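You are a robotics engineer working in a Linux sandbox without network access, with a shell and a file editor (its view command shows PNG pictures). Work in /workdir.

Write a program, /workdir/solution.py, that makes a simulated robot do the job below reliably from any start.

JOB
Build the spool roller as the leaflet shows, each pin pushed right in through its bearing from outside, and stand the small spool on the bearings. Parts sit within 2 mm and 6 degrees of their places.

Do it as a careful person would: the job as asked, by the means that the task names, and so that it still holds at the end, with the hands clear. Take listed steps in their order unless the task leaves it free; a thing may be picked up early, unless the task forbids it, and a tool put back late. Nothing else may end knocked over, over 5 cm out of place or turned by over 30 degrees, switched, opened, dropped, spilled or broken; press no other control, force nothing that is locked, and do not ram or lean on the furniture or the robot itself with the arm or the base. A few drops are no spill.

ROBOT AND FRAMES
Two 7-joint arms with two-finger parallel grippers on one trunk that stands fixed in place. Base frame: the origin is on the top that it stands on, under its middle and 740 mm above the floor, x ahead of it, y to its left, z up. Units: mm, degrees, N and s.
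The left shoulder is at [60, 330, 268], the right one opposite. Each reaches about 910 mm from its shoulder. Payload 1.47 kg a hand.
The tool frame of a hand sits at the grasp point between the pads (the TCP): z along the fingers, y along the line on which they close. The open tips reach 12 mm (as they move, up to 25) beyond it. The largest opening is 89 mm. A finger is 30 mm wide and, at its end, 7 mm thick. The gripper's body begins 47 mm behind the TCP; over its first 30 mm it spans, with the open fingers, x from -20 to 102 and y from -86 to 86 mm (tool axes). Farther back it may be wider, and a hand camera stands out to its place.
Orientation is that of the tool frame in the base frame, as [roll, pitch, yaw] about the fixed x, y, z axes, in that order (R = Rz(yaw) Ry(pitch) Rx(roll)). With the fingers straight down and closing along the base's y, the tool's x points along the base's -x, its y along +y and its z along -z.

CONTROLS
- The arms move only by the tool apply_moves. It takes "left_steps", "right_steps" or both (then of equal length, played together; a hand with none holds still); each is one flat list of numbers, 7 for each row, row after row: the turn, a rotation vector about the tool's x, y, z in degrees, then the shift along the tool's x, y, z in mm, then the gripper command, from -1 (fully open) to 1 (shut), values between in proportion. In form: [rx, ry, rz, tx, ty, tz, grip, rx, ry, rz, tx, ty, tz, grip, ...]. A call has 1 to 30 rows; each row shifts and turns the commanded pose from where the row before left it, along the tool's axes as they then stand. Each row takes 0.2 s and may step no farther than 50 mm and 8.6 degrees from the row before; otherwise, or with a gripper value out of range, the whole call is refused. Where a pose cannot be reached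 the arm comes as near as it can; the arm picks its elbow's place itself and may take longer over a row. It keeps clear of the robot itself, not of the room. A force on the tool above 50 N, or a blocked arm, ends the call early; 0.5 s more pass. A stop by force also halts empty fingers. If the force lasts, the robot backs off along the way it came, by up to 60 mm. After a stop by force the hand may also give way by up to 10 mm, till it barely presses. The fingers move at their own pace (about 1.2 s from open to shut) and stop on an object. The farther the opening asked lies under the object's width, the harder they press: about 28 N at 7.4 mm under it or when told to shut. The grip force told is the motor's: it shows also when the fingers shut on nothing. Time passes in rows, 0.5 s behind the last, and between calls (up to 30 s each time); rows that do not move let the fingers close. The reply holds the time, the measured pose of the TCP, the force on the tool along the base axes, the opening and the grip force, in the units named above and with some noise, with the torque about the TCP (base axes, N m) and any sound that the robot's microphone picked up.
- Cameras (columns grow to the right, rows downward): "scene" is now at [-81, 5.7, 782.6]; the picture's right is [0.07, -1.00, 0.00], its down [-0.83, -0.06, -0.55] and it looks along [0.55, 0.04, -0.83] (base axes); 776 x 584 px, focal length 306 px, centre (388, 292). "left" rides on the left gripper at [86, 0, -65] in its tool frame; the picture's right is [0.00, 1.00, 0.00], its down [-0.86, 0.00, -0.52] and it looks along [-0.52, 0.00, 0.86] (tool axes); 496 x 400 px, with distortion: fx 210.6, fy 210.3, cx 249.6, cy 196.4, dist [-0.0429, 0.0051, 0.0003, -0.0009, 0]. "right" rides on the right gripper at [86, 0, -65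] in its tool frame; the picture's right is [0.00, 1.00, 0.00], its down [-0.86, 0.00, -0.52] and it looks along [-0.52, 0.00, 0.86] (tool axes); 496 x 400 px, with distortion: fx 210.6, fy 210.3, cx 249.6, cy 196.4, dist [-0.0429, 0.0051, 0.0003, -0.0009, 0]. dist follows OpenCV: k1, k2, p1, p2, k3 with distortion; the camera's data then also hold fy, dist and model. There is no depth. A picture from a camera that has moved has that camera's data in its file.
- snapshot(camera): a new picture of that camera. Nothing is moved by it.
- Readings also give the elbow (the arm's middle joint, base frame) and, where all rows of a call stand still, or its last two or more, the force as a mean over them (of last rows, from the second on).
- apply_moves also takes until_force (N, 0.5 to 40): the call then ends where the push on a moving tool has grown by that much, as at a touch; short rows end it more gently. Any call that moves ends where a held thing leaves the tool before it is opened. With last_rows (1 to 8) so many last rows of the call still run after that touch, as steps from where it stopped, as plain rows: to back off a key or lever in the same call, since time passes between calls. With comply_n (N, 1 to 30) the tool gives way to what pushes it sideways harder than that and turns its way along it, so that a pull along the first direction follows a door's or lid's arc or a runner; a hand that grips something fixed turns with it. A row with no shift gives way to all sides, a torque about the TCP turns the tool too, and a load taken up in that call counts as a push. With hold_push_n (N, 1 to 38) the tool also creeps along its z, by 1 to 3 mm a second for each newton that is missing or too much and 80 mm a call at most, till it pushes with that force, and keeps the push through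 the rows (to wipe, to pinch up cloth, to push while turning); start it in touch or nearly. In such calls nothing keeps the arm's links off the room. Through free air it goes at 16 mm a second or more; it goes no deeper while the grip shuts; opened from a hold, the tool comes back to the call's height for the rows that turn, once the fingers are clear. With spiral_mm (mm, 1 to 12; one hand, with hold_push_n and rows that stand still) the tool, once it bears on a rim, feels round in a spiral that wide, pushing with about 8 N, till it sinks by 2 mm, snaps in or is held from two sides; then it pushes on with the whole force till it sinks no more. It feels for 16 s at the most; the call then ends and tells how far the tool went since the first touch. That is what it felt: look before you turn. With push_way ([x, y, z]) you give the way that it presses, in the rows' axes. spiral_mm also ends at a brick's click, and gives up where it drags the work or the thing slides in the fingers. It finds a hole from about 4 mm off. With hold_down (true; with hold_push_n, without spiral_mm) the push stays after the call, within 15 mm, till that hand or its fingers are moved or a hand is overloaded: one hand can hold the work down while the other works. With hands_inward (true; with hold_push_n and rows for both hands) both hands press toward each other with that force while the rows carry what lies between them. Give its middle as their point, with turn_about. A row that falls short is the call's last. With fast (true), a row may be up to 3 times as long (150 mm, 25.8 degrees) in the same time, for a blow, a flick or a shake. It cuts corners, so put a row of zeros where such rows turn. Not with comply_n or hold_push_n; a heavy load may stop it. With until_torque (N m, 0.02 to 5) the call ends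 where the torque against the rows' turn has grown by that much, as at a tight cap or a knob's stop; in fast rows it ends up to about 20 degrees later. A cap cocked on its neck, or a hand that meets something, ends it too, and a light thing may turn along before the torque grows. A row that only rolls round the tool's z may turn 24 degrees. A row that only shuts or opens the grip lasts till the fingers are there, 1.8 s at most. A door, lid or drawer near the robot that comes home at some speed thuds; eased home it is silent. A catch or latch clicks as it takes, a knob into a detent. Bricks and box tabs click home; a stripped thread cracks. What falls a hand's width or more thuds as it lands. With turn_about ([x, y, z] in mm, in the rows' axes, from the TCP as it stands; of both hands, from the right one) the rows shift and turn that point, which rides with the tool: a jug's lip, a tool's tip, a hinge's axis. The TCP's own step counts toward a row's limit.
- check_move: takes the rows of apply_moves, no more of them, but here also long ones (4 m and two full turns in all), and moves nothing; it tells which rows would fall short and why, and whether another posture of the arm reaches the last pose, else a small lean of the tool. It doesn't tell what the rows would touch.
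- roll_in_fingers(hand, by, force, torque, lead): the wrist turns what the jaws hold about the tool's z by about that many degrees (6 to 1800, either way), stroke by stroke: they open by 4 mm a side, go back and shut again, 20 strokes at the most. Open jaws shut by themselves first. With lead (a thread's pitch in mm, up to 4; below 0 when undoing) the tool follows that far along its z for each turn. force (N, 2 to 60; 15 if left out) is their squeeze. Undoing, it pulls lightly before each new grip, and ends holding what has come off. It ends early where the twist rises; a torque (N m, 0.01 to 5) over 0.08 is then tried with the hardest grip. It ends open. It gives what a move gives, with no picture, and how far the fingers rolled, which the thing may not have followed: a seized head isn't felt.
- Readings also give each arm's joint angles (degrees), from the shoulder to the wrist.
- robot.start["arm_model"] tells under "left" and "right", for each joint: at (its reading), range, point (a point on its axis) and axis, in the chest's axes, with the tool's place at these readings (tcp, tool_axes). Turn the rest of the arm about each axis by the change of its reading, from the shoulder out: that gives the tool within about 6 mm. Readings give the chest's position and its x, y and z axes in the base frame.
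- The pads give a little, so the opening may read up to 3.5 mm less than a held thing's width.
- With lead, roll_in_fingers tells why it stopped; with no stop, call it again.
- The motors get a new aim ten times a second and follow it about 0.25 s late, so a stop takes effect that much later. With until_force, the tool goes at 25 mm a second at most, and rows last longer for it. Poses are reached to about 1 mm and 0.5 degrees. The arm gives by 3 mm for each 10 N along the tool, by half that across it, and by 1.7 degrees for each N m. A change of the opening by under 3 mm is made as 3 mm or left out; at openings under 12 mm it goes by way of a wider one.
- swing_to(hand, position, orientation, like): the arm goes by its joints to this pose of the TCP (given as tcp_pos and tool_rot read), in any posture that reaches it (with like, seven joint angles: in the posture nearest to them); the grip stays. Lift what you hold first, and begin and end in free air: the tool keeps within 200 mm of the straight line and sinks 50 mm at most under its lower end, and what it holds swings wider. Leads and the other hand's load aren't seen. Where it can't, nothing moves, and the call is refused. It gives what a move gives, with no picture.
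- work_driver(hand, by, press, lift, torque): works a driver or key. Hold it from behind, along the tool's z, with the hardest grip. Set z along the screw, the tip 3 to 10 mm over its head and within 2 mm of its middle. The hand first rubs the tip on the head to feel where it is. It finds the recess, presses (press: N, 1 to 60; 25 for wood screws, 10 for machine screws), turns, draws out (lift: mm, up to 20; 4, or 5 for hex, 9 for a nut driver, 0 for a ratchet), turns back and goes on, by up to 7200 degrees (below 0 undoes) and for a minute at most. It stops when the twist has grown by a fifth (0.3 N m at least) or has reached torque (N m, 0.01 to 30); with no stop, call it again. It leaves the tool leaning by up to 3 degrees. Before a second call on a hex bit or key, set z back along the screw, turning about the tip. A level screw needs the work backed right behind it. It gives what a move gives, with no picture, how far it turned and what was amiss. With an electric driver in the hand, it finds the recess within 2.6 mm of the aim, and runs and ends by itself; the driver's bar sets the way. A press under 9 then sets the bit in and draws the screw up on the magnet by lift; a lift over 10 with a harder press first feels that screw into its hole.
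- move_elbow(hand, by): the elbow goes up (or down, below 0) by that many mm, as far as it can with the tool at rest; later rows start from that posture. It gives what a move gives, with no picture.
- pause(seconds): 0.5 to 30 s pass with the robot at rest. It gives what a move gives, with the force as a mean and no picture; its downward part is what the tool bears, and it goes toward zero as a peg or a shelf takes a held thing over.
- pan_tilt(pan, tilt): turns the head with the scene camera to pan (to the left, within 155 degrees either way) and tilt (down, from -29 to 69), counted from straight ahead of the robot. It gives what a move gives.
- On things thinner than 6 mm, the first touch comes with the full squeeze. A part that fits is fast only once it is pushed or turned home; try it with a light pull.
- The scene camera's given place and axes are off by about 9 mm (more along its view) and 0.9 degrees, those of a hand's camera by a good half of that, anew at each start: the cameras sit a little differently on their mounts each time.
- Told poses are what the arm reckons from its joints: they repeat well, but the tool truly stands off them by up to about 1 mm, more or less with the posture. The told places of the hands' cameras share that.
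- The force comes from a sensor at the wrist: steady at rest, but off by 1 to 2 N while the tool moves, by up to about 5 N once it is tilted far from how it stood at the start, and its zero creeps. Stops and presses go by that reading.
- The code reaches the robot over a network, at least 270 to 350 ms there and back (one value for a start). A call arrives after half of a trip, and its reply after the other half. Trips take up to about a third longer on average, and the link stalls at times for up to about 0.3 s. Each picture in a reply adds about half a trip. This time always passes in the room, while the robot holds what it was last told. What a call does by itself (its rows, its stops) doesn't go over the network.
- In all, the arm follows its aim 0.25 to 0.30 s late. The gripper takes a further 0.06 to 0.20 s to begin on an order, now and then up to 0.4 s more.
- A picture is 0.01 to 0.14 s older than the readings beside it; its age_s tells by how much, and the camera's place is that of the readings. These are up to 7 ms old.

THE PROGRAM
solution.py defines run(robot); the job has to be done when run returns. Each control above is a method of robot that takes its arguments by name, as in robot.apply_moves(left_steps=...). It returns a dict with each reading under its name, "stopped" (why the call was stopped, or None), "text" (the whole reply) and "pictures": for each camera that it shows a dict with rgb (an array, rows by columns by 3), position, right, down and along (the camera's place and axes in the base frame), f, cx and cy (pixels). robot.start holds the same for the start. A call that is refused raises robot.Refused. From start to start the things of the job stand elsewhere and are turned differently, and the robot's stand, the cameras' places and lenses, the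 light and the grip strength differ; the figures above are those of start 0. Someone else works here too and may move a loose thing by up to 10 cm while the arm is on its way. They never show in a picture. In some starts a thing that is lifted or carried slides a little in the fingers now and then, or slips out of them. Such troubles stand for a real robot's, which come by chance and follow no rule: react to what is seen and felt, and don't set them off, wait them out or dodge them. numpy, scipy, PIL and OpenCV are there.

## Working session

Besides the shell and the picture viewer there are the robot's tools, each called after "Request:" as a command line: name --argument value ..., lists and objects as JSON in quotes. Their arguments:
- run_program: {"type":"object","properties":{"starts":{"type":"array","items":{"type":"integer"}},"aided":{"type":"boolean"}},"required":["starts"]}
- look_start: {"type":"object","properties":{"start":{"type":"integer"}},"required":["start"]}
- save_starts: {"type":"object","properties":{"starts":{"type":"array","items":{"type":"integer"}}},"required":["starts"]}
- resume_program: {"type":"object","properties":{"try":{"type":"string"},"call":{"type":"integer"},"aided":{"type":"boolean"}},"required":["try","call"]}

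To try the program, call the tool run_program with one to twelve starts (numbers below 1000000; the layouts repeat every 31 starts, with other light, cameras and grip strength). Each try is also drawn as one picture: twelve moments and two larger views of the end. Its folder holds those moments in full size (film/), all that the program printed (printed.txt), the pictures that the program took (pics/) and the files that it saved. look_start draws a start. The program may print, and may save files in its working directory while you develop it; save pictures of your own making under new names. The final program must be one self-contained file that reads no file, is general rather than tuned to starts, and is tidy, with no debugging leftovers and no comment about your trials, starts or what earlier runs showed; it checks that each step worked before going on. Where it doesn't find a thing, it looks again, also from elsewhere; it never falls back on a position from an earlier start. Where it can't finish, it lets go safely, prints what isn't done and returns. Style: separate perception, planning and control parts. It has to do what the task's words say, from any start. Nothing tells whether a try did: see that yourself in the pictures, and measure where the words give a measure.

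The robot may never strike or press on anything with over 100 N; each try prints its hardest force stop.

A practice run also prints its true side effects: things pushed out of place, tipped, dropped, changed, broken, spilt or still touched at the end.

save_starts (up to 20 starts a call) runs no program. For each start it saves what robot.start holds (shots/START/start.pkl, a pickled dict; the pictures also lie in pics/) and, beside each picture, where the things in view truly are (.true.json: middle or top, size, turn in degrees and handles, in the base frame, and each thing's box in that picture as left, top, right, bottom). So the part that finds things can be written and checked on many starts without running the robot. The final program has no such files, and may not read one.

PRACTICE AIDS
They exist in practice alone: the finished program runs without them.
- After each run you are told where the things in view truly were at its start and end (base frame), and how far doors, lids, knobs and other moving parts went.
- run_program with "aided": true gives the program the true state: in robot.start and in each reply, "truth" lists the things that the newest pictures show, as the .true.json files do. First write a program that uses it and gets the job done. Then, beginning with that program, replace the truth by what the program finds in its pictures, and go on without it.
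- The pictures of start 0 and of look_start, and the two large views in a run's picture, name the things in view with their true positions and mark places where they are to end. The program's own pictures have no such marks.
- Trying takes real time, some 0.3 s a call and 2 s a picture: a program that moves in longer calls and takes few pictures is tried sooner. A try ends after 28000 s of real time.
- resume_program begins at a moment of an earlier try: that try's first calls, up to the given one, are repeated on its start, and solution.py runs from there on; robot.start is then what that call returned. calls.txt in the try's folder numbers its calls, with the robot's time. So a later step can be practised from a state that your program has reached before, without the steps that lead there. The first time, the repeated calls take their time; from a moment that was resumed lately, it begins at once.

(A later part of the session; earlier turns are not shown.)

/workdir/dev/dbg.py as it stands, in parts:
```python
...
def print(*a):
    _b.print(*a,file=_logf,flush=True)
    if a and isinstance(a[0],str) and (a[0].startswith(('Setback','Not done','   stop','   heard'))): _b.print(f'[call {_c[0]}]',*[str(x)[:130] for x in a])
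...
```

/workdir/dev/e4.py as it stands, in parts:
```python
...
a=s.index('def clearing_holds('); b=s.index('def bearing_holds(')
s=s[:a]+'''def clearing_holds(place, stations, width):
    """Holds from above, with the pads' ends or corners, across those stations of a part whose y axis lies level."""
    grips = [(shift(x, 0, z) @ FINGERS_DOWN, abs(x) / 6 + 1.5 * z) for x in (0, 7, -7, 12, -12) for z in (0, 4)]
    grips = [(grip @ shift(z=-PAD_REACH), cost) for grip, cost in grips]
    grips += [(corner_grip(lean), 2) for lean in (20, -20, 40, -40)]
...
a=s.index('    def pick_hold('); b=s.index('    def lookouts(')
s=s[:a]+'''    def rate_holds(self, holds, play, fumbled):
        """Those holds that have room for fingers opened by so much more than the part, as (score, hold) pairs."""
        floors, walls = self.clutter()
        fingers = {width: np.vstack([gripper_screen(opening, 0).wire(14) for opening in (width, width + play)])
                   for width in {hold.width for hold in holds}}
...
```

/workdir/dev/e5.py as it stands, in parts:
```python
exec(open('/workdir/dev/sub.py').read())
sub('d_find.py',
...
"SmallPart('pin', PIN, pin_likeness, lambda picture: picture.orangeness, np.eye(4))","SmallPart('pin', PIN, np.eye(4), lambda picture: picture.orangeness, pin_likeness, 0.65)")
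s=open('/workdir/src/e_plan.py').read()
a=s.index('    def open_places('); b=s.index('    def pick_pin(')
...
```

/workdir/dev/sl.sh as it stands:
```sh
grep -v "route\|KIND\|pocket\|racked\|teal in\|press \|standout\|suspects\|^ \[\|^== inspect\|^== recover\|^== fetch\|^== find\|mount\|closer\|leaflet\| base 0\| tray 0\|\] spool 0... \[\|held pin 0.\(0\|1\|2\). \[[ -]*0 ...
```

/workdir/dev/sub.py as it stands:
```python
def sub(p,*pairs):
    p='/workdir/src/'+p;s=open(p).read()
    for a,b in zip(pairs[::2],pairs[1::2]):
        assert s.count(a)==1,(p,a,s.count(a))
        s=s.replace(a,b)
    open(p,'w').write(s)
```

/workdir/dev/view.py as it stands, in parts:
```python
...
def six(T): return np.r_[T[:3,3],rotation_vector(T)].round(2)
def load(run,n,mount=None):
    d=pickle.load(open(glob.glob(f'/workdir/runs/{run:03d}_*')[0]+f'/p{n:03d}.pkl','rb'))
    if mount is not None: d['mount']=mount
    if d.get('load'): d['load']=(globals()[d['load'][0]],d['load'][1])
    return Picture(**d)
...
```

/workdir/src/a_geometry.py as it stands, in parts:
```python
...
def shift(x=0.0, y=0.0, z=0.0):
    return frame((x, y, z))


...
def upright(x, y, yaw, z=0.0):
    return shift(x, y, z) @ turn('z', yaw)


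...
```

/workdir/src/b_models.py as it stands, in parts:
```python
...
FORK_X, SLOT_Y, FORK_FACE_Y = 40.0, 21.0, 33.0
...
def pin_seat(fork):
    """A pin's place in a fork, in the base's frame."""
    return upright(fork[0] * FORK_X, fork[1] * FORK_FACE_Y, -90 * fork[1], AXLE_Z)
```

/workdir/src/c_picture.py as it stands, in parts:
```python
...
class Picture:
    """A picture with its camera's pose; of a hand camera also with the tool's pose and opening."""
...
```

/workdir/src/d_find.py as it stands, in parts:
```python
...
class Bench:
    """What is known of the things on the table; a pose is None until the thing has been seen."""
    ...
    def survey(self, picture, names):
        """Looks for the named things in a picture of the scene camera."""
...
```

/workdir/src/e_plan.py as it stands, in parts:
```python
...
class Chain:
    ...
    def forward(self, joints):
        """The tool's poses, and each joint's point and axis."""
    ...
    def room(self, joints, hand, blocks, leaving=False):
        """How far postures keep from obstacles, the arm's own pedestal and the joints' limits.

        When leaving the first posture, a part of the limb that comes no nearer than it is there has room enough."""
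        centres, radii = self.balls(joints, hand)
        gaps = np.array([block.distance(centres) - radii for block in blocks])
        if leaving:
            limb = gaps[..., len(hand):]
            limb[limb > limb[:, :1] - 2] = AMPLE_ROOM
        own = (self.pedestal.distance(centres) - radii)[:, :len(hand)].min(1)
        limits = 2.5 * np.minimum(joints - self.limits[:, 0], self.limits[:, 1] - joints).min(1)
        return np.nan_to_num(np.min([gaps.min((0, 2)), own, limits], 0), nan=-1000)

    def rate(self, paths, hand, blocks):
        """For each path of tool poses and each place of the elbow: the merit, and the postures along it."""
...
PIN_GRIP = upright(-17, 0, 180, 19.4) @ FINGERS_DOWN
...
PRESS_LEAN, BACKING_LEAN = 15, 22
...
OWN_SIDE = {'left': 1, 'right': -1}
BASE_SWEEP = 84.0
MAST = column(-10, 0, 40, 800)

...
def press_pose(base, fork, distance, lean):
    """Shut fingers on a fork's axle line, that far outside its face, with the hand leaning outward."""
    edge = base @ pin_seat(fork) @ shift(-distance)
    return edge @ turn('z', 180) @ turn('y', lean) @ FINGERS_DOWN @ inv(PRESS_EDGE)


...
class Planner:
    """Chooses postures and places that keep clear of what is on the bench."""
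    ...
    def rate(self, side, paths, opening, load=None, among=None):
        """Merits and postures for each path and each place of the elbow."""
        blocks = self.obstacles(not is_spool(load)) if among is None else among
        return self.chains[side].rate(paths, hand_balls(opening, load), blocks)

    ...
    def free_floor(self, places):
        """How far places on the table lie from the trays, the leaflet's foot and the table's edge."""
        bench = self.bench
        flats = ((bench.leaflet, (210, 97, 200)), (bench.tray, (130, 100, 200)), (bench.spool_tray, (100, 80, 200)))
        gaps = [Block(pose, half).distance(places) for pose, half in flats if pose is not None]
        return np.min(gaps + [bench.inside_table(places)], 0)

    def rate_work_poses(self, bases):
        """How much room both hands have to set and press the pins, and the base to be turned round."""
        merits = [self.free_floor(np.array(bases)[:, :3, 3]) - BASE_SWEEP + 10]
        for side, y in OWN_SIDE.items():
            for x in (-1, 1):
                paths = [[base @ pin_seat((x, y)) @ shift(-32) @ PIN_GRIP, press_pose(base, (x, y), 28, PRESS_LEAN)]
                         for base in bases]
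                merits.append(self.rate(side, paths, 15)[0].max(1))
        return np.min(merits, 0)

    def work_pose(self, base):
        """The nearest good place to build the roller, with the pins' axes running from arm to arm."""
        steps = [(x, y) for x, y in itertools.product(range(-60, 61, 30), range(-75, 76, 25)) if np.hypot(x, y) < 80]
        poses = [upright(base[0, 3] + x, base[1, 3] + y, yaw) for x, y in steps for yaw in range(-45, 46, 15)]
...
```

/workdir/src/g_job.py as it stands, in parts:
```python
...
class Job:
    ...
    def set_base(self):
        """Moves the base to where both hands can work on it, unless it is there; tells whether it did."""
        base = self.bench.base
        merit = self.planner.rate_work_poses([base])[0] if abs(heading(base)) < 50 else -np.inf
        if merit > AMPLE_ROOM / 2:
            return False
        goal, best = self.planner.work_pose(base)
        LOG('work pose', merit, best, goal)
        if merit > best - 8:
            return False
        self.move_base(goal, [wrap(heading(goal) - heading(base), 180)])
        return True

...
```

View /workdir/runs/037_start53/film.png

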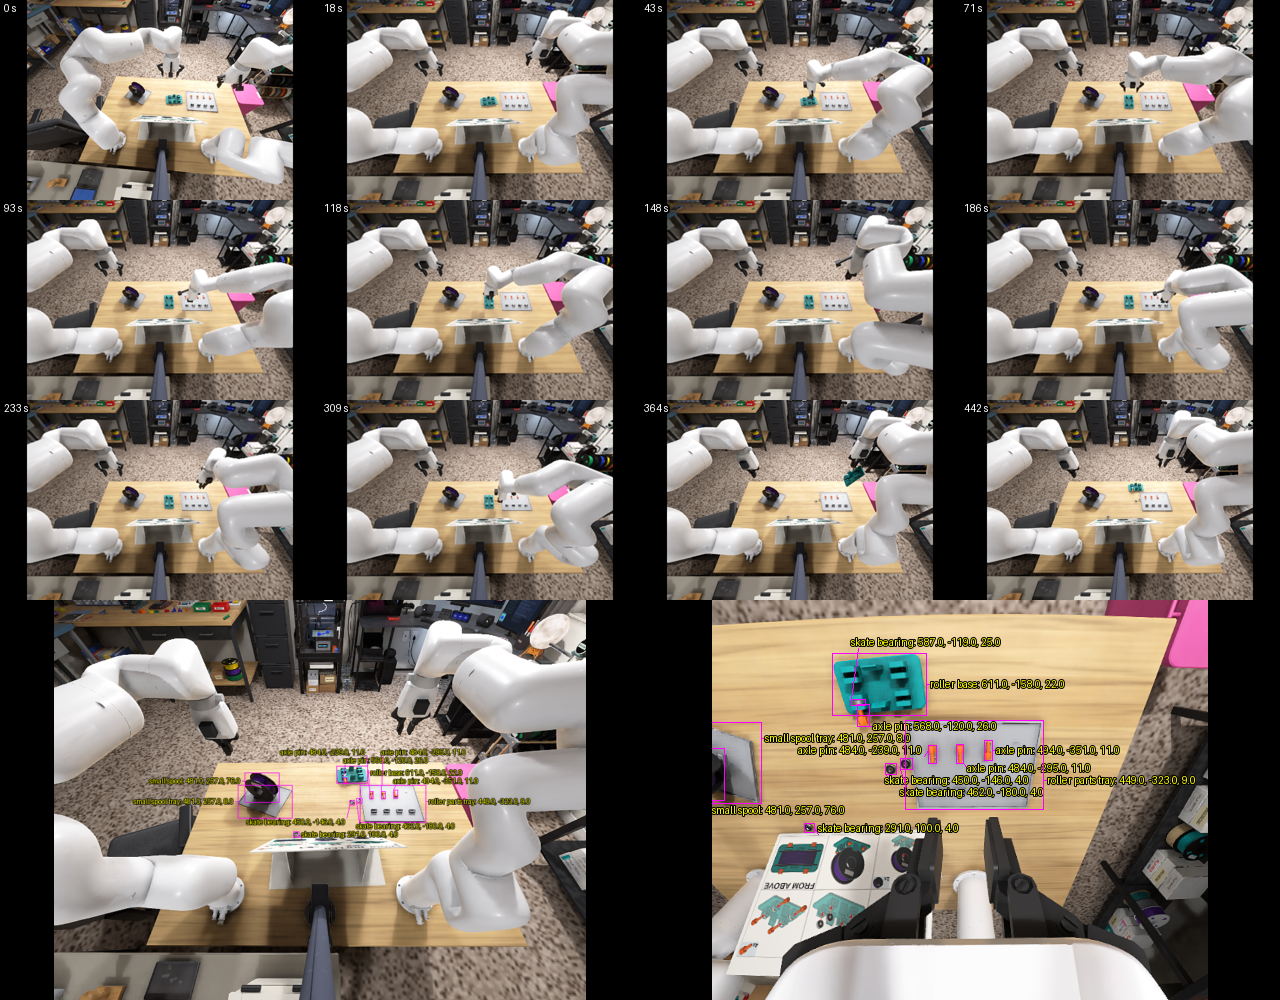

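```bash
cd /workdir && grep -h "pin in" runs/037*/log.txt | awk '{print $4,$5,$6,$7,$8}' | sed 's/\[//' | sort -k3 -n | tr '\n' ';'; echo; grep "mount" runs/037_start53/log.txt; grep "work pose" runs/037_start56/log.txt; awk '/== fetch_pin/{f=1} f' runs/037_start56/log.txt | grep -v "racked\|pocket\|teal in\|== recover" | head -120 | sed 's/  */ /g' | cut -c1-170
```

```text
0 0 9.35  8.35;0 0 9.58  9.13;0 0 9.75  8.76;0 0 9.75 6.99 0.11;0 0 9.96 10.07 -0.5;0 0 10.22 9.06 0.87;0 0 10.34 10.35 0.55;0 0 10.43 10.08 0.32;0 0 10.51 10.28 -0.6;0 0 10.52 10.27 -0.57;0 0 10.61 10.16 -0.29;0 0 10.66  9.58;0 0 10.66  9.65;0 0 10.66  9.77;0 0 10.74 10.02 0.62;0 0 10.95  9.54;0 0 10.99 9.23 0.86;0 0 11.02 10.78 0.05;0 0 11.04  9.35;0 0 11.35  9.13;0 0 11.49 11.57 0.76;0 0 11.79  8.22;0 0 11.84 10.67 0.03;0 0 12.08 11.44 0.34;0 0 12.26  7.25;0 0 12.27  9.44;0 0 12.32 10.85 -0.88;0 0 12.45 10.87 0.32;0 0 12.49 10.19 -0.08;0 0 12.61 11.99 -0.52;0 0 13.05 12.67 -0.47;0 0 13.60 12.64 -0.17;0 0 14.51 12.33 0.1;0 0 22.16 20.03 -0.27;
   [p3] mount 0.74 [-3.59 -2.11 -0.93  0.32 -0.26 -0.56]
   [p4] mount 0.74 [-3.59 -2.11 -0.93  0.32 -0.26 -0.56]
   [p4] mount 0.80 [-3.68 -2.2  -0.88  0.28 -0.12 -0.73]
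   [p5] mount 0.92 [  4.31  -1.18 -12.12  -0.2   -0.3    0.3 ]
   [p6] mount 0.92 [  4.31  -1.18 -12.12  -0.2   -0.3    0.3 ]
   [p6] mount 0.92 [  4.26  -1.2  -12.2   -0.12  -0.2    0.27]
   [p7] work pose -inf 30.00 [517.61 154.83   0.     0.     0.    45.  ]
== fetch_pin [['left', 'right']] t 237.7 call 154
 [p29] route right [ 466.17 -116.41 200. 179.89 -6.17 -0. ] [ 27.46 -0.32 0.26 122.1 0. 58.22 31.65] [0 0]
 [p30] TRAY_KIND 0.96 0.98 [ 456.07 -115.66 1.11 0.32 0.05 86.01]
 [p30] route right [ 472.76 -201.22 95.9 7.35 179.85 0. ] [ 17.36 4.84 -0.04 135.22 0. 39.94 -158. ] [ 0 40]
 [p31] grasp [ 0.11 -0.2 0.2 -0.3 -0. 0.2 ] 14.80 [0.1 0. 0.1]
== fit_pin [(-1, -1)] t 262.1 call 166
 [p31] route right [547.26 69.2 96.62 166.34 -68.56 -0.31] [39.36 38.79 -0.1 83.91 0.23 57.46 83.95] [40 40]
 [p32] BASE_KIND 0.87 0.90 [517.35 156.46 1.53 0.33 -0.03 45.28]
 [p32] route left [445.11 171.54 95.01 60.7 147.46 -11.44] [ 26.51 -4.28 -2.43 153.87 36.16 12.24 125.08] [ 0 40]
 [p33] BASE_KIND 0.91 0.85 [517.31 156.89 1.37 0.3 -0.33 44.94]
 [p33] held pin 0.10 [ 0. 0. 0.5 0. -1. 0. ] 0.92
 [p33] pin in 0 0 9.35 [ 8.35 -0.06 1.24 0.19 -0.05 -0.16] [ 0.56 -0.85 -1.2 ]
 [p33] press 0.58 15.86 [-40.3 -62.3 26.6] [-39.6 33.5 25.3] [-0. -0. 0.] [ 0. -0. -0.]
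 [p33] press 1.58 12.23 [-39.8 -61.2 26.1] [-39.8 31. 26.2] [-0. -0. -0.] [-0. 1. -1.]
 [p33] press 4.31 10.74 [-39.8 -61.6 25.9] [-39.3 29.1 25.4] [ 0. -3. 0.] [-1. 4. 2.]
 [p33] press 6.94 10.37 [-39.8 -62.1 26. ] [-39.4 28.2 25.4] [ 0. -7. -0.] [1. 7. 1.]
 [p33] press 11.91 10.14 [-40.3 -62.4 26.2] [-39.4 27.7 25.4] [ -0. -10. -0.] [ 0. 12. 3.]
 [p33] press 16.26 9.85 [-40.4 -62.3 26.1] [-39.2 27.6 25.3] [ 0. -12. 0.] [ 1. 16. 4.]
 [p33] press 18.39 9.67 [-40.2 -63.5 26. ] [-39.4 26.2 25.2] [ -1. -16. 0.] [ 1. 18. 4.]
 [p33] press 23.41 9.52 [-40.2 -63.9 26. ] [-39.4 25.6 25.2] [ -1. -19. 0.] [ 1. 23. 5.]
 [p33] press 22.38 5.70 [-39.8 -62.5 26.2] [-40. 23.2 24.9] [ -1. -21. 0.] [ 1. 22. 3.]
 [p33] press 28.06 5.09 [-40. -62.1 26.9] [-39.9 23. 24.9] [ -1. -23. 1.] [ 1. 28. 4.]
 [p33] press 27.63 2.43 [-39.4 -61.3 26.4] [-39.5 21.2 24.9] [ -1. -26. 1.] [ 1. 28. 1.]
 [p33] press 31.87 2.50 [-39.4 -62.2 26.5] [-39.8 20.3 24.8] [ -1. -29. 1.] [ 1. 32. 2.]
 [p33] press 34.34 2.28 [-39.9 -62.8 26.2] [-39.7 19.5 24.9] [ -0. -32. 1.] [ 2. 34. 2.]
 stop 200 stopped in row 3 (right hand): the arm was blocked; the commanded pose is now the measured one
== inspect [] t 327.1 call 202
 [p33] route left [540. 460. 340. 180. 0. 0.] [-15.27 3.69 0.14 94.19 -0.01 82.12 -15.13] [0 0]
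 [p33] route right [496.08 135.7 115. 166.33 68.8 0. ] [46.89 39.09 -0.03 80.29 0.02 60.62 1.92] [0 0]
 [p34] BASE_KIND 0.83 0.94 [526.68 149.09 1.16 0.16 0.13 45.67]
 [p34] standout (-1, -1) 4.00 0.81 [-4.31 0.1 0.05 1.75 0.8 -1.2 ]
== press_again [(-1, -1)] t 335.1 call 206
 [p34] route right [ 554.81 65.76 96.91 -160.23 65.29 21.4 ] [ 40.91 42.69 -10.2 78.06 24.03 65.24 66.26] [ 0 40]
 [p35] BASE_KIND 0.89 0.87 [526.81 150.52 1.71 0.33 -0.08 45.63]
 [p35] route left [454.45 165.15 95.14 60.25 147.59 -11.3 ] [ 29.68 -2.46 -5.34 151.92 34.99 12.08 126.75] [ 0 40]
 [p35] press 1.00 7.55 [-40.6 -55.2 25.4] [-40.4 32.4 25.9] [ 0. -0. -0.] [ 0. -0. -1.]
 [p35] press 2.02 3.37 [-40.2 -53.1 26.5] [-40.3 30.3 25.8] [-0. -1. -0.] [0. 2. 0.]
 [p35] press 7.36 2.94 [-39.6 -53.3 25.9] [-40.1 29.6 25.8] [-1. -5. 1.] [-1. 7. 3.]
 [p35] press 9.33 2.77 [-40.3 -54.2 26. ] [-39.7 28.6 25.6] [-1. -8. -0.] [-0. 9. 2.]
 [p35] press 14.62 2.44 [-40.1 -54.7 26.1] [-39.5 27.8 25.2] [ 0. -11. -0.] [-1. 14. 4.]
 [p35] press 16.94 2.24 [-40.3 -55.4 26.7] [-39. 26.9 25. ] [ -1. -15. -0.] [ 0. 17. 3.]
 [p35] press 20.11 2.06 [-40.2 -55.4 26.8] [-39. 26.7 25. ] [ -0. -18. -0.] [ 0. 20. 3.]
 [p35] press 26.29 2.02 [-40.1 -55.4 26.8] [-39.1 26.6 25. ] [ -1. -21. 0.] [ 1. 26. 5.]
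 [p35] press 25.63 0.35 [-39.3 -56. 26.7] [-39.2 24.4 24.8] [ -1. -24. 1.] [ 1. 26. 2.]
 [p35] press 28.24 -2.41 [-39.9 -54.4 26.4] [-39.3 23.2 25. ] [ -1. -25. 1.] [ 1. 28. 2.]
 [p35] press 31.80 -2.27 [-40.1 -55.5 26.2] [-39.6 22.2 24.8] [ -1. -29. 1.] [ 2. 32. 2.]
 [p35] press 36.82 -2.45 [-40.4 -56. 26.1] [-39.6 21.5 24.8] [ -2. -32. 1.] [ 2. 36. 5.]
 [p35] press 37.52 -2.46 [-40.2 -56.7 26.1] [-39.4 20.8 24.8] [ -1. -35. 1.] [ 2. 37. 2.]
 stop 229 stopped in row 3 (right hand): the arm was blocked; the commanded pose is now the measured one
== inspect [] t 380.4 call 231
 [p35] route left [540. 460. 340. 180. 0. 0.] [-15.27 3.69 0.14 94.19 -0.01 82.12 -15.13] [0 0]
 [p35] route right [505.83 129.07 115. 165.92 69.79 0. ] [45.85 39.51 -0.03 79.58 0.02 60.91 0.19] [0 0]
 [p36] BASE_KIND 0.84 0.94 [534.69 142.35 1.16 0.16 0.13 44.48]
 [p36] standout (-1, -1) -1.00 0.74 [ 0.07 -0.13 -0.1 4.06 -0. -0.24]
== fetch_pin [['left', 'right']] t 388.3 call 235
 [p36] route right [ 466.05 -116.36 200. 179.89 -6.26 -0. ] [ 27.47 -0.33 0.27 122.12 0. 58.21 31.72] [0 0]
 [p37] TRAY_KIND 0.96 0.98 [ 455.85 -115.88 1.16 0.3 0.17 86.06]
 [p37] route right [ 476.54 -145.59 95.9 6.46 179.88 0. ] [ 23.9 8.63 -0.03 130.25 0. 41.11 -152.02] [ 0 40]
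 [p38] grasp [-0.35 0.05 0.1 0.1 0. 0.26] 14.80 [ 0.2 0.1 -0.2]
== fit_pin [(1, -1)] t 412.3 call 247
 [p38] route right [ 620.58 112.04 96.15 -165.96 69.63 0.31] [38.33 64.53 -0.38 38.78 0.54 76.76 83.56] [40 40]
 [p39] BASE_KIND 0.83 0.87 [534.7 143.48 1.18 0.21 -0.06 44.7 ]
 [p39] route left [519.43 215.65 94.73 61.42 147.08 -11.67] [ 14.73 5.49 -1.17 140.88 38.08 18.49 113.52] [ 0 40]
 [p40] BASE_KIND 0.79 0.82 [533.67 143.05 1.23 0. 0.19 45.03]
 [p40] held pin 0.13 [0. 0. 0.75 0. 0.5 0. ] 0.54
 [p40] pin in 0 0 9.58 [ 9.13 0.79 0.74 -0.23 0.17 0.03] [ 0.22 -0.78 -1.4 ]
 [p40] press 0.73 16.50 [ 38.4 -63.3 26. ] [41.5 33.1 25.6] [-0. -0. -0.] [ 0. -0. -1.]
 [p40] press 0.94 11.50 [ 38.4 -60.7 25.6] [40.8 30.8 25.2] [ 0. -0. -0.] [ 0. 1. -1.]
 [p40] press 4.21 10.54 [ 39. -60.6 26. ] [41. 29.9 25.5] [ 0. -4. -0.] [ 0. 3. -1.]
 [p40] press 8.41 10.17 [ 39.8 -61. 26. ] [41.4 29.2 25.6] [-1. -7. -0.] [1. 8. 1.]
 [p40] press 13.20 9.96 [ 40. -61.2 26.1] [41.6 28.7 25.7] [ -0. -11. -0.] [ 1. 13. 3.]
 [p40] press 15.48 9.05 [ 41.2 -61.3 27.1] [41.7 27.7 25.2] [ -1. -14. 1.] [ 2. 15. 2.]
 [p40] press 19.06 7.74 [ 40.7 -61. 26.4] [41.7 26.7 25.3] [ -2. -17. 1.] [ 2. 19. 2.]
 [p40] press 24.35 7.59 [ 40.2 -61.4 26.8] [41.9 26.2 25.3] [ -0. -21. 1.] [ 1. 24. 4.]
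 [p40] press 27.97 7.20 [ 40. -61.7 26.9] [41.6 25.5 25.4] [ -1. -24. 1.] [ 3. 28. 4.]
 [p40] press 31.16 6.70 [ 39.8 -61.7 26.7] [41.5 25. 25.3] [ -2. -27. 2.] [ 4. 31. 4.]
 [p40] press 33.39 5.35 [ 40. -61.9 26.6] [41.4 23.4 25.4] [ -3. -30. 2.] [ 4. 33. 4.]
 [p40] press 33.78 2.51 [ 39.4 -61.2 26.5] [39.2 21.3 25.2] [ -2. -31. 2.] [ 2. 34. 3.]
 [p40] press 37.69 2.36 [ 39.5 -61.2 26.3] [39.2 21.2 25.1] [ -4. -35. 2.] [ 2. 37. 3.]
 [p40] press 40.27 2.21 [ 39.7 -61.5 26.2] [39.5 20.7 25.3] [ -4. -37. 2.] [ 1. 40. 4.]
 [p40] press 40.26 2.11 [ 40.1 -62.6 26.2] [40.6 19.5 25.3] [ -4. -40. 1.] [ 2. 40. 2.]
 stop 282 stopped in row 3 (right hand): the arm was blocked; the commanded pose is now the measured one
== inspect [] t 478.1 call 284
 [p40] route left [540. 460. 340. 180. 0. 0.] [-15.27 3.69 0.14 94.19 -0.01 82.12 -15.13] [0 0]
 [p40] route right [512.46 121.83 115. 166.28 68.92 0. ] [44.97 39.4 -0.03 79.76 0.02 60.83 -0.09] [0 0]
 [p41] BASE_KIND 0.83 0.94 [539.88 134.86 1.37 0.11 0.18 43.13]
 [p41] standout (-1, -1) 0.00 0.79 [ 0.12 -0.07 -0.11 8.43 -0.4 0.27]
 [p41] standout (1, -1) 4.00 0.85 [-3.89 -0.36 -0.06 4.63 0.41 0.28]
== press_again [(1, -1)] t 486.0 call 288
Setback: the right arm finds no way to where it is needed.
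== inspect [] t 489.8 call 289
 [p41] route right [517.99 114.35 115. 167.4 66.17 0. ] [44.15 39.11 -0.03 80.24 0.02 60.64 0.98] [0 0]
 [p42] BASE_KIND 0.81 0.94 [539.97 135.13 1.38 0.14 0.18 43.2 ]
 [p42] standout (-1, -1) 0.25 0.88 [-0.01 -0.03 -0.04 9.4 -0.04 -0.42]
 [p42] standout (1, -1) 4.50 0.79 [-3.95 -0.33 -0.05 4.37 0.07 0.45]
== press_again [(1, -1)] t 492.3 call 292
Setback: the right arm finds no way to where it is needed.
== inspect [] t 496.1 call 293
 [p42] route right [518.1 114.59 115. 167.36 66.26 0. ] [44.16 39.17 -0.03 80.15 0.02 60.67 0.92] [0 0]
 [p43] BASE_KIND 0.81 0.94 [539.99 135.14 1.41 0.14 0.18 43.2 ]
 [p43] standout (-1, -1) 0.00 0.88 [-0.12 0.03 -0.14 9.46 0.16 -0.36]
 [p43] standout (1, -1) 4.25 0.80 [-3.93 -0.29 -0.04 4.33 0.08 0.43]
== press_again [(1, -1)] t 498.6 call 296
Setback: the right arm finds no way to where it is needed.
== inspect [] t 502.4 call 297
 [p43] route right [518.12 114.61 115. 167.36 66.26 0. ] [44.16 39.18 -0.03 80.14 0.02 60.68 0.92] [0 0]
 [p44] BASE_KIND 0.81 0.94 [539.99 135.14 1.39 0.14 0.19 43.2 ]
 [p44] standout (-1, -1) 0.50 0.88 [-0.01 -0.02 -0.05 9.18 -0.05 -0.42]
 [p44] standout (1, -1) 4.50 0.81 [-3.97 -0.31 -0.03 4.18 0.14 0.48]
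== press_again [(1, -1)] t 504.8 call 300
Setback: the right arm finds no way to where it is needed.
== inspect [] t 508.6 call 301
 [p44] route right [518.12 114.6 115. 167.36 66.26 0. ] [44.16 39.17 -0.03 80.14 0.02 60.68 0.92] [0 0]
 [p45] BASE_KIND 0.80 0.94 [539.98 135.14 1.4 0.14 0.19 43.19]
 [p45] standout (-1, -1) 0.25 0.88 [-0.02 -0.01 -0.04 9.41 -0.06 -0.37]
 [p45] standout (1, -1) 4.50 0.83 [-3.95 -0.31 -0.05 4.19 0.06 0.5 ]
== press_again [(1, -1)] t 511.2 call 304
Setback: the right arm finds no way to where it is needed.
== inspect [] t 515.0 call 305
 [p45] route right [518.11 114.61 115. 167.37 66.25 0. ] [44.16 39.17 -0.03 80.14 0.02 60.68 0.93] [0 0]
```

```bash
cd /workdir && cat > dev/pr.py <<'E'
import sys,re,glob
for f in sorted(glob.glob(f'/workdir/runs/{sys.argv[1]}*/log.txt')):
    L=open(f).read().split('\n'); out=[]; base=None; cur=None; head=''
    for i,l in enumerate(L):
        if l.startswith('== fit_pin') or l.startswith('== press_again'): head=l[3]+re.sub(r'[ \[\]()]','',l.split('[')[1].split(']')[0])
        if 'BASE_KIND' in l: base=[float(x) for x in l.split('[')[2].rstrip(']').split()]
        if '] press ' in l:
            w=l.split(); cur=(cur or [])+[(float(w[2]),float(w[3]))]
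        elif cur:
            stop='B' if 'blocked' in l else 'F' if 'limit' in l else ''
            slip=max((a[0] for a,b in zip(cur,cur[1:]) if a[1]-b[1]>1.0),default=0)
            out.append(f'{head} ({base[0]:.0f},{base[1]:.0f},{base[5]:.0f}) n{len(cur)} slip{slip:.0f} end{cur[-1][0]:.0f}{stop} {cur[-1][1]:.1f}'); cur=None
    print(f.split('/')[-2],' | '.join(out))
E
python dev/pr.py 037; python dev/pr.py 030
```

```text
037_start46 f-1,-1 (480,39,-0) n11 slip26 end32 -2.5 | f1,-1 (480,38,-1) n11 slip21 end26 -2.4 | f-1,1 (480,29,-0) n13 slip33 end41F 1.7 | f1,1 (479,34,-2) n11 slip18 end32F 2.5
037_start47 f-1,-1 (537,-24,-15) n13 slip32 end35 -1.6 | f1,-1 (534,-26,-13) n12 slip24 end28 -2.0 | f-1,-1 (536,-26,-12) n11 slip22 end28 -1.1 | f1,-1 (534,-29,-11) n14 slip31 end35 -2.3
037_start48 f-1,-1 (539,-22,-30) n14 slip30 end41F 1.8 | f1,-1 (539,-22,-29) n13 slip27 end32 -2.0 | f-1,1 (539,-22,-28) n13 slip36 end39 -1.6 | f-1,-1 (547,-10,-28) n20 slip40 end28 -1.3
037_start49 
037_start50 f-1,-1 (482,42,30) n15 slip36 end40 -2.7 | f1,-1 (483,35,30) n11 slip21 end27 -2.0 | f-1,1 (490,25,32) n12 slip19 end37F 2.2 | f1,1 (490,26,30) n13 slip29 end34 -2.5
037_start51 f-1,-1 (511,-10,-30) n10 slip20 end29 -1.1 | f1,-1 (509,-13,-28) n13 slip27 end35 -1.2 | f-1,-1 (506,-15,-29) n10 slip20 end25 -0.7 | f1,-1 (504,-21,-29) n12 slip24 end32 -1.3
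037_start53 
037_start54 f-1,-1 (516,-28,-30) n11 slip23 end29 -1.5 | f1,-1 (512,-34,-30) n13 slip26 end31 -1.3 | f-1,1 (511,-32,-33) n12 slip33 end36 -0.7 | f-1,-1 (517,-26,-34) n11 slip22 end28 -0.6
037_start55 f-1,-1 (466,-67,1) n10 slip25 end29 -1.3 | f1,-1 (464,-68,3) n9 slip22 end26 -0.8
037_start56 f-1,-1 (517,157,45) n13 slip28 end34B 2.3 | p-1,-1 (527,151,46) n13 slip26 end38B -2.5 | f1,-1 (534,143,45) n15 slip33 end40B 2.1
037_start57 
037_start58 f-1,-1 (473,32,-1) n14 slip39 end42 -2.9 | f1,-1 (472,32,-1) n12 slip26 end32 -2.9 | f-1,1 (473,21,0) n13 slip37 end39 -2.7 | f1,1 (472,25,-1) n14 slip35 end40 -2.3
030_start1 f-1,-1 (469,78,19) n14 slip38 end40 -2.5 | f1,-1 (471,72,20) n11 slip23 end26 -2.4 | f-1,1 (474,62,21) n12 slip30 end36 -2.5 | f1,1 (471,67,20) n14 slip34 end39 -1.4
030_start10 f-1,-1 (424,51,0) n15 slip33 end28 -3.0 | f1,-1 (424,46,1) n15 slip40 end42 -3.5 | f-1,1 (424,38,2) n12 slip30 end38 -3.4 | f1,1 (424,42,0) n12 slip31 end35 -2.7
030_start12 f-1,-1 (435,69,0) n19 slip29 end49F -0.7 | f1,-1 (434,59,1) n18 slip39 end28 -1.3 | f-1,1 (436,54,2) n9 slip18 end31F 2.6 | f1,1 (435,59,1) n17 slip28 end46 -1.3
030_start13 f-1,-1 (518,-42,-1) n10 slip18 end26 -1.2 | f1,-1 (519,-46,1) n17 slip39 end41 -1.8 | f-1,-1 (520,-47,0) n13 slip31 end38 -1.2 | f1,-1 (520,-51,1) n15 slip27 end39 -2.0 | p-1,-1 (519,-56,1) n14 slip1 end45 -1.3
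030_start14 f-1,-1 (475,35,49) n22 slip42 end25 -1.6 | f1,-1 (485,26,47) n13 slip28 end33 -2.0 | f-1,1 (492,18,47) n14 slip35 end41 -2.2 | f1,1 (490,18,47) n15 slip28 end41B -0.9
030_start2 f-1,-1 (435,16,-0) n11 slip28 end32 -2.3 | p-1,-1 (434,14,-1) n13 slip0 end46 -2.1 | f1,-1 (434,11,-1) n14 slip37 end40 -2.5 | f-1,1 (433,6,-3) n18 slip48 end47 -2.0 | f1,1 (433,13,-3) n12 slip32 end38 -1.4
030_start4 
030_start5 
030_start6 f-1,-1 (436,89,-16) n17 slip44 end44 -2.6 | f1,-1 (433,84,-15) n10 slip20 end27 -2.3 | f-1,1 (431,77,-15) n10 slip27 end30 -2.2 | f1,1 (430,83,-15) n16 slip33 end45F 2.3
030_start7 f-1,-1 (467,50,30) n13 slip34 end34 -1.5 | f1,-1 (472,42,31) n15 slip36 end39 -1.3 | f-1,1 (476,36,31) n16 slip33 end43F 2.7 | f1,1 (474,38,30) n15 slip30 end42B 3.0 | p1,1 (474,35,32) n13 slip28 end40B -0.7
030_start8 f-1,-1 (441,46,30) n15 slip39 end39 -2.7 | f1,-1 (442,41,31) n15 slip38 end40 -2.8 | f-1,1 (449,33,31) n10 slip21 end26F 2.0 | f1,1 (447,36,31) n13 slip31 end34 -1.9
030_start9 f-1,-1 (473,21,-0) n11 slip25 end34 -2.0 | f1,-1 (472,23,1) n12 slip27 end31 -2.0 | f-1,1 (472,15,1) n10 slip22 end28 -1.7
```

```bash
cd /workdir && ls dev; ls shots/25 shots/25/pics; python - <<'E'
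import json
print(json.load(open('/workdir/shots/25/pics/000_scene.true.json')).__repr__()[:700])
E
```

```text
c1.py
c2.py
crop.py
dbg.py
drop.py
e1.py
e10.py
e11.py
e12.py
e2.py
e3.py
e4.py
e5.py
e6.py
e7.py
e8.py
e9.py
exp_common.py
f1.py
f2.py
f3.py
fit0.py
h1.py
h2.py
h3.py
h4.py
h5.py
h6.py
kin0.py
lib0.py
m1.py
mk.sh
mont.py
pr.py
press.py
r1.py
r2.py
r3.py
s0.py
s1.py
sl.sh
small.py
sub.py
t1.py
t2.py
t3.py
t4.py
v1.py
v2.py
v3.py
view.py
w1.py
w2.py
w3.py
w4.py
w5.py
x1.pkl
x2.pkl
shots/25:
pics
start.pkl

shots/25/pics:
000_left.json
000_left.png
000_left.true.json
000_right.json
000_right.png
000_right.true.json
000_scene.json
000_scene.png
000_scene.true.json
{'time_s': 0.0, 'things': [{'name': 'roller base', 'centre': [517.0, 155.0, 22.0], 'size': [150.0, 86.0, 44.0], 'yaw': 97.0, 'tilt': 0, 'foot_top_z': [0.0, 44.0], 'box': [418, 224, 468, 257]}, {'name': 'skate bearing', 'centre': [401.0, -197.0, 21.0], 'size': [22.0, 22.0, 7.0], 'yaw': 86.0, 'tilt': 90, 'foot_top_z': [10.0, 32.0], 'box': [540, 309, 549, 316]}, {'name': 'axle pin', 'centre': [495.0, -204.0, 11.0], 'size': [15.0, 15.0, 38.0], 'yaw': 86.0, 'tilt': 90, 'foot_top_z': [4.0, 19.0], 'box': [548, 284, 556, 295]}, {'name': 'skate bearing', 'centre': [405.0, -141.0, 21.0], 'size': [22.0, 22.0, 7.0], 'yaw': 86.0, 'tilt': 90, 'foot_top_z': [10.0, 32.0], 'box': [521, 300, 530, 307]}, {'nam
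```

```bash
cd /workdir && cat dev/w5.py; cat > /tmp/e3.py <<'E'
exec(open('/workdir/dev/sub.py').read())
sub('e_plan.py',
'''        """How far postures keep from obstacles, the arm's own pedestal and the joints' limits.
''','''        """How far postures keep from obstacles, the arm's own pedestal, the joints' limits and the full stretch.
''',
'''        return np.nan_to_num(np.min([gaps.min((0, 2)), own, limits], 0), nan=-1000)
''','''        shoulder, elbow, wrist = self.forward(joints)[1].swapaxes(0, 1)[[0, 3, 5]]
        slack = norm(elbow - shoulder, axis=1) + norm(wrist - elbow, axis=1) - norm(wrist - shoulder, axis=1)
        return np.nan_to_num(np.min([gaps.min((0, 2)), own, limits, slack], 0), nan=-1000)
''',
'''        """How much room both hands have to set and press the pins, and the base to be turned round."""
        merits = [self.free_floor(np.array(bases)[:, :3, 3]) - BASE_SWEEP + 10]
        for side, y in OWN_SIDE.items():
            for x in (-1, 1):
                paths = [[base @ pin_seat((x, y)) @ shift(-32) @ PIN_GRIP, press_pose(base, (x, y), 28, PRESS_LEAN)]
                         for base in bases]
                merits.append(self.rate(side, paths, 15)[0].max(1))
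        return np.min(merits, 0)
''','''        """How much room both hands have to set and press the pins, and the base to be turned round.

        An arm presses the more weakly, the farther from its shoulder the pins' lines pass; that counts against it."""
        merits, levers = [self.free_floor(np.array(bases)[:, :3, 3]) - BASE_SWEEP + 10], []
        for side, y in OWN_SIDE.items():
            levers.append(FORK_X - (inv(bases) @ np.r_[self.chains[side].points[0], 1])[:, 0])
            for x in (-1, 1):
                paths = [[shift(z=height) @ press_pose(base, (x, y), 28, PRESS_LEAN) for height in (50, 0)]
                         + [base @ pin_seat((x, y)) @ shift(-32) @ PIN_GRIP] for base in bases]
                merits.append(self.rate(side, paths, 15)[0].max(1))
        return np.min(merits, 0) - np.maximum(np.max(levers, 0) - STIFF_LEVER, 0) / 6
''',
'''BASE_SWEEP = 84.0
''','''BASE_SWEEP, STIFF_LEVER = 84.0, 520.0
''')
E
python /tmp/e3.py; cat > dev/w6.py <<'E'
exec(open('/workdir/dev/view.py').read())
import json,time
def bench_of(s):
    st=pickle.load(open(f'/workdir/shots/{s}/start.pkl','rb')); T={}
    for c in ('left','right','scene'):
        for t in json.load(open(f'/workdir/shots/{s}/pics/000_{c}.true.json'))['things']: T[t['name']]=t
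    b=Bench(); b.survey(Picture(st['pictures']['scene']),['leaflet','tray'])
    P=lambda n,z=0: upright(*T[n]['centre'][:2],T[n]['yaw'],z)
    b.base=P('roller base'); b.spool=P('small spool',75.5); b.spool_tray=P('small spool'); b.tray=P('roller parts tray') if b.tray is None else b.tray
    return st,b
if sys.argv[0].endswith('w6.py'):
  for s in map(int,sys.argv[1:]) if len(sys.argv)>1 else range(31):
    try: st,b=bench_of(s)
    except Exception as e: print(s,'x',e); continue
    pl=Planner(st,b); t=time.time(); g,m=pl.work_pose(b.base)
    lev=max(FORK_X-(inv(g)@np.r_[pl.chains[sd].points[0],1])[0] for sd in OWN_SIDE)
    print(s,b.base[:2,3],'->',six(g)[[0,1,5]],f'merit {m:.0f} lever {lev:.0f} room {m+max(lev-STIFF_LEVER,0)/6:.0f} {time.time()-t:.1f}s',None if b.leaflet is None else six(b.leaflet)[[0,1,5]].round())
E
python dev/w6.py
```

```text
exec(open('/workdir/dev/s0.py').read())
ims=[]
for r in ('033_start5','033_start17','033_start23','033_start29'):
    d=pickle.load(open(f'/workdir/runs/{r}/state.pkl','rb')); sh=pickle.load(open(f'/workdir/runs/{r}/shots.pkl','rb'))
    b=Bench(); vars(b).update(d['bench']); b.see_stock(ldx(r,sh[0][0]))
    for n,tag in sh[:2]:
        p=ldx(r,n); S=b.suspects(BEARINGS,p); A=LAST[1]
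        for a in A:
            if a[5]>0.25 and b.inside_table(a[None])[0]>-25:
                im=crop(p,a[:3],h=16,sc=5); im=cv2.resize(im,(160,160)); cv2.putText(im,'%.2f'%a[5],(2,14),0,.5,(0,0,255),1); ims.append(im)
mont(ims,10)
0 [445. 103.] -> [445.  53.  15.] merit 30 lever 511 room 30 1.1s [225. 282.  52.]
1 [468.  77.] -> [468.  27.   0.] merit 30 lever 448 room 30 1.2s [255. 250.  44.]
2 [499.  46.] -> [499.  46.   0.] merit 30 lever 479 room 30 1.1s [201.  30.  96.]
3 [446.  80.] -> [446.  30.  15.] merit 29 lever 506 room 29 1.1s [220.  20.  90.]
4 [494.  28.] -> [494.  28.   0.] merit 30 lever 474 room 30 1.1s [199.  13.  84.]
5 [472. -70.] -> [442. -70.  30.] merit 27 lever 501 room 27 1.1s [174. -17.  90.]
6 [443.  53.] -> [443.  53.   0.] merit 29 lever 423 room 29 1.1s [228. 243.  45.]
7 [466.  51.] -> [496.   1.   0.] merit 26 lever 476 room 26 1.0s [218.  50.  89.]
8 [472.  69.] -> [442.  44.  30.] merit 24 lever 558 room 30 1.0s [183.  13.  91.]
9 [411.  70.] -> [471.  70.   0.] merit 29 lever 451 room 29 1.1s [271. 219.  79.]
10 [454.  76.] -> [454.  26.  15.] merit 30 lever 513 room 30 1.1s [261. 261.  48.]
11 x 'roller base'
12 [434.  93.] -> [434.  93.   0.] merit 30 lever 414 room 30 1.1s [241. 266.  52.]
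13 [518. -43.] -> [518. -43.   0.] merit 30 lever 498 room 30 1.1s [209. -31.  94.]
14 [475.  36.] -> [475.  36.   0.] merit 30 lever 455 room 30 1.1s [220. 230.  55.]
15 [479.  38.] -> [479.  38.   0.] merit 30 lever 459 room 30 1.1s [178.  22.  90.]
16 [505. -25.] -> [565. -50.   0.] merit 26 lever 545 room 30 1.1s [185. -14.  98.]
17 [506. -23.] -> [446. -23.  30.] merit 29 lever 528 room 30 1.2s [197. -17.  89.]
18 [490.  68.] -> [490.  18.   0.] merit 30 lever 470 room 30 1.1s [201.  22.  96.]
19 [482.  66.] -> [482.  16.   0.] merit 30 lever 462 room 30 1.1s [190.  34.  88.]
20 [512. -11.] -> [512. -61.   0.] merit 30 lever 492 room 30 1.1s [199. -48.  98.]
21 [513. -58.] -> [543. -58.   0.] merit 29 lever 523 room 30 1.1s [211. -29.  97.]
22 [445. -80.] -> [445. -80. -15.] merit 30 lever 518 room 30 1.1s [169. -24.  92.]
23 [514. -28.] -> [514. -78.   0.] merit 29 lever 494 room 29 1.1s [211. -21.  79.]
24 [470. -21.] -> [470. -71.   0.] merit 29 lever 450 room 29 1.2s [209. -35.  98.]
25 [517. 155.] -> [517. 155. -30.] merit 25 lever 523 room 25 1.1s [241. 138.  92.]
26 [515.  77.] -> [515.  52.   0.] merit 30 lever 495 room 30 1.1s [227.  76.  87.]
27 [473.  55.] -> [473.  30.   0.] merit 30 lever 453 room 30 1.1s [222.  29.  83.]
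28 [499.  85.] -> [499.  60.   0.] merit 30 lever 479 room 30 1.1s [245.  50.  88.]
29 [410.  66.] -> [440.  41.   0.] merit 30 lever 420 room 30 1.1s [246. 242.  58.]
30 [488. -36.] -> [458. -86.   0.] merit 30 lever 438 room 30 1.1s [206. -30.  90.]
```

```bash
cd /workdir && sed -i 's/if merit > AMPLE_ROOM \/ 2:/if merit > AMPLE_ROOM - 10:/' src/g_job.py; for s in 55 57; do echo "--- $s"; grep -v "route\|teal in\|press \|mount\|== recover\|== inspect\|BASE_KIND\|standout" runs/037_start$s/log.txt | sed 's/  */ /g' | cut -c1-140 | tail -n $([ $s = 55 ] && echo 75 || echo 40); done
```

```text
--- 55
 [p56] racked pin 0.88 0.84 [-1.22 -0.76 0. 0. 0. -1.05]
 [p56] racked pin 0.90 0.91 [-0.88 0.76 0. 0. 0. -0.67]
 [p56] racked pin 0.90 0.93 [-0.02 -1.34 0. 0. 0. -0.34]
 [p56] racked pin 0.89 0.87 [ 0.3 -1.26 0. 0. 0. -0.72]
 [p57] bearing 0.60 [-0.16 4.05 0. 0. 0. -0.99]
 [p57] grasp [-0.18 -0.15 0.3 0. 0.1 -0.32] 7.10 [ 0.3 0. -0.1]
 [p59] bearing in 0.00 [-0.29 -0.88 14.42 0.02 0.08 -0.3 ]
 [p60] bearing in 0.50 [-0.35 0.83 14.98 -0.08 -0.48 -0.15]
 [p61] bearing in -0.50 [-0.38 -0.36 14.78 0.22 0.32 -0.18]
 [p62] bearing in 1.00 [-0.48 0.6 14.93 0.34 -0.21 -0.18]
 [p63] bearing in -1.00 [-1.25 -0.93 3.16 0.15 0.35 0.33]
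== fetch_pin [['left', 'right']] t 504.8 call 320
 [p65] TRAY_KIND 0.99 0.97 [ 450.62 -300.19 3.27 0.78 -1.12 93.23]
 [p65] pocket 0.59
 [p65] pocket 0.59
 [p65] pocket 0.60
 [p65] pocket 0.62
 [p65] racked pin 0.88 0.84 [-1.19 -0.84 0. 0. 0. -1.28]
 [p65] racked pin 0.90 0.87 [-1.02 0.5 0. 0. 0. -1.29]
 [p65] racked pin 0.90 0.95 [ 0.02 -1.21 0. 0. 0. -0.17]
 [p65] racked pin 0.90 0.89 [ 0.51 -1.26 0. 0. 0. -0.37]
 [p66] racked pin 0.88 0.90 [ 0.48 -7.74 0. 0. 0. 0.8 ]
 [p66] grasp [ 0.35 0.55 0. 0. -0.2 0.27] 15.00 [ 0. -0.1 -0.2]
== fit_pin [(-1, -1)] t 527.1 call 332
 [p68] held pin 0.18 [ 0. 0. 1.5 0. -1. 0. ] 1.92
 [p68] pin in 0 0 22.16 [20.03 -0.27 1.14 -0.22 -0.06 0.15] [-0.21 -0.3 -0.3 ]
Setback: the base is not where it was.
== survey [] t 567.5 call 353
 [p70] base 0.86 [452.03 -59.69 0. 0. 0. -3.58]
== fit_pin [(-1, -1)] t 584.4 call 363
 [p73] held pin 0.18 [ 0. 0. 1.5 0. -1. 0. ] 1.92
 [p73] pin in 0 0 9.75 [6.99 0.11 0.54 0.06 0.28 0.36] [-0.51 -0.49 -0.7 ]
== fetch_pin [['left', 'right']] t 646.2 call 398
 [p75] TRAY_KIND 0.99 0.97 [ 450.39 -300.03 3.15 0.9 -1.09 93.25]
 [p75] pocket 0.58
 [p75] pocket 0.61
 [p75] pocket 0.63
 [p75] pocket 0.61
 [p75] racked pin 0.90 0.83 [-1.25 -0.83 0. 0. 0. -1.64]
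 [p75] racked pin 0.86 0.90 [-0.93 0.68 0. 0. 0. -0.76]
 [p75] racked pin 0.90 0.93 [-0.05 -1.14 0. 0. 0. -0.46]
 [p75] racked pin 0.00 0.08 [ 0.05 -3.43 0. 0. 0. -6.32]
 [p76] racked pin 0.69 0.92 [ 2.7 -8.08 0. 0. 0. 0.33]
 [p76] grasp [ 0.06 -0.29 0.6 0. 0. -0.17] 15.00 [ 0. 0.3 -0.3]
== fit_pin [(1, -1)] t 669.1 call 410
 [p78] held pin 0.16 [ 0. 0. 1. 0. -1. 0.] 1.42
 [p78] pin in 0 0 9.96 [10.07 -0.5 1.08 -0.14 0.24 0.33] [ 0.08 -0.2 -1. ]
== fetch_pin [['left']] t 729.8 call 444
 [p80] TRAY_KIND 0.99 0.97 [ 450.59 -299.98 2.92 0.87 -1.1 93.27]
 [p80] pocket 0.59
 [p80] pocket 0.61
 [p80] pocket 0.61
 [p80] pocket 0.63
 [p80] racked pin 0.87 0.84 [-1.23 -0.71 0. 0. 0. -1.45]
 [p80] racked pin 0.90 0.88 [-1.09 0.57 0. 0. 0. -2.22]
 [p80] racked pin 0.00 0.08 [ 1.18 -2.25 0. 0. 0. -5.49]
 [p80] racked pin 0.00 0.05 [-0.08 -2.34 0. 0. 0. -5.8 ]
 [p81] racked pin 0.00 0.29 [-0.16 1.66 0. 0. 0. -4.97]
Setback: the pin is not where it was.
== fetch_pin [['left']] t 761.4 call 461
 [p83] TRAY_KIND 0.99 0.97 [ 450.4 -300.32 2.92 0.79 -1.07 93.24]
 [p83] pocket 0.59
 [p83] pocket 0.59
 [p83] pocket 0.61
 [p83] pocket 0.65
 [p83] racked pin 0.00 0.02 [ 2.12 -4.85 0. 0. 0. 2.92]
 [p83] racked pin 0.89 0.89 [-1.04 0.68 0. 0. 0. -0.79]
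 [p83] racked pin 0.00 0.06 [ 1.39 -1.43 0. 0. 0. -5.36]
 [p83] racked pin 0.00 0.06 [-0.1 -3.34 0. 0. 0. -6.43]
== fetch_stray [['left']] t 766.4 call 464
== find_stray [] t 766.4 call 464
 [p84] suspects [[ 0.96 502.81 -245.46 13. ]
 [ 0.66 489.68 -99.44 13. ]]
 [p87] stray 0.60 0.49 [ 495.55 -250.95 16.43 -163.66 -7.88] [ 493.95 -251.76 16.19 -161.16 -5.97]
 measured None truth []
--- 57
 [p13] bearing in 0.00 [ 0.36 -0.34 7.4 -0.3 -0.48 0.16]
== fit_bearing [(-1, 1)] t 116.2 call 69
== fetch_bearing [] t 116.2 call 69
 [p15] TRAY_KIND 0.72 0.87 [ 459.33 -219.47 -0.43 -0.25 0.87 94.02]
 [p15] pocket 0.71
 [p15] pocket 0.35
 [p15] pocket 0.37
 [p15] pocket 0.34
 [p15] racked pin 0.86 0.77 [-3.45 0.87 0. 0. 0. -0.22]
 [p15] racked pin 0.83 0.80 [-3.14 0.61 0. 0. 0. -0.16]
 [p15] racked pin 0.85 0.86 [ 2.97 -0.56 0. 0. 0. -0.42]
 [p15] racked pin 0.86 0.74 [ 3.03 -0.31 0. 0. 0. -0.77]
 [p16] bearing 0.76 [ 0.58 -3.81 0. 0. 0. 0.19]
 [p16] grasp [-0.04 0.3 -0.2 0. 0.3 -0.38] 7.00 [0. 0.1 0.1]
 [p18] bearing in 0.00 [-0.13 0.13 6.1 0.08 0.03 0.16]
== fit_bearing [(1, -1)] t 162.0 call 99
== fetch_bearing [] t 162.0 call 99
 [p20] TRAY_KIND 0.90 0.86 [ 458.47 -219.8 -0.49 0.31 0.6 94.09]
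 [p20] pocket 0.72
 [p20] pocket 0.69
 [p20] pocket 0.46
 [p20] pocket 0.46
 [p20] racked pin 0.84 0.72 [-4.44 0.51 0. 0. 0. -0.21]
 [p20] racked pin 0.82 0.83 [-3.95 0.19 0. 0. 0. -0.36]
 [p20] racked pin 0.85 0.86 [ 3.82 -0.11 0. 0. 0. -0.74]
 [p20] racked pin 0.87 0.73 [ 3.63 0.09 0. 0. 0. -0.77]
== fetch_stray [] t 167.2 call 102
== find_stray [] t 167.2 call 102
 [p21] suspects [[ 0.3 548.84 -89.9 13. ]
 [ 0.27 493.81 -121.95 13. ]]
 [p24] stray 0.21 0.24 [542.56 -96.07 3.49 33. -88.83] [542.37 -95.9 2.53 33.27 -90.71]
 measured None truth []
 [p25] suspects [[ 0.27 493.81 -121.95 13. ]]
 [p28] stray 0.23 0.35 [ 490.59 -134.05 9.43 150.55 74.26] [ 490.65 -134.55 9.12 149.84 71.87]
 measured None truth []
 [p29] suspects [[ 0.31 352.41 301.98 13. ]
 [ 0.25 378.47 367.26 13. ]
 [ 0.28 540.01 -74.38 13. ]]
 [p32] stray 0.18 0.31 [ 350.77 317.72 6.93 -141.64 56.89] [ 351.1 317.47 7.82 -143.8 53.33]
 measured None truth []
```

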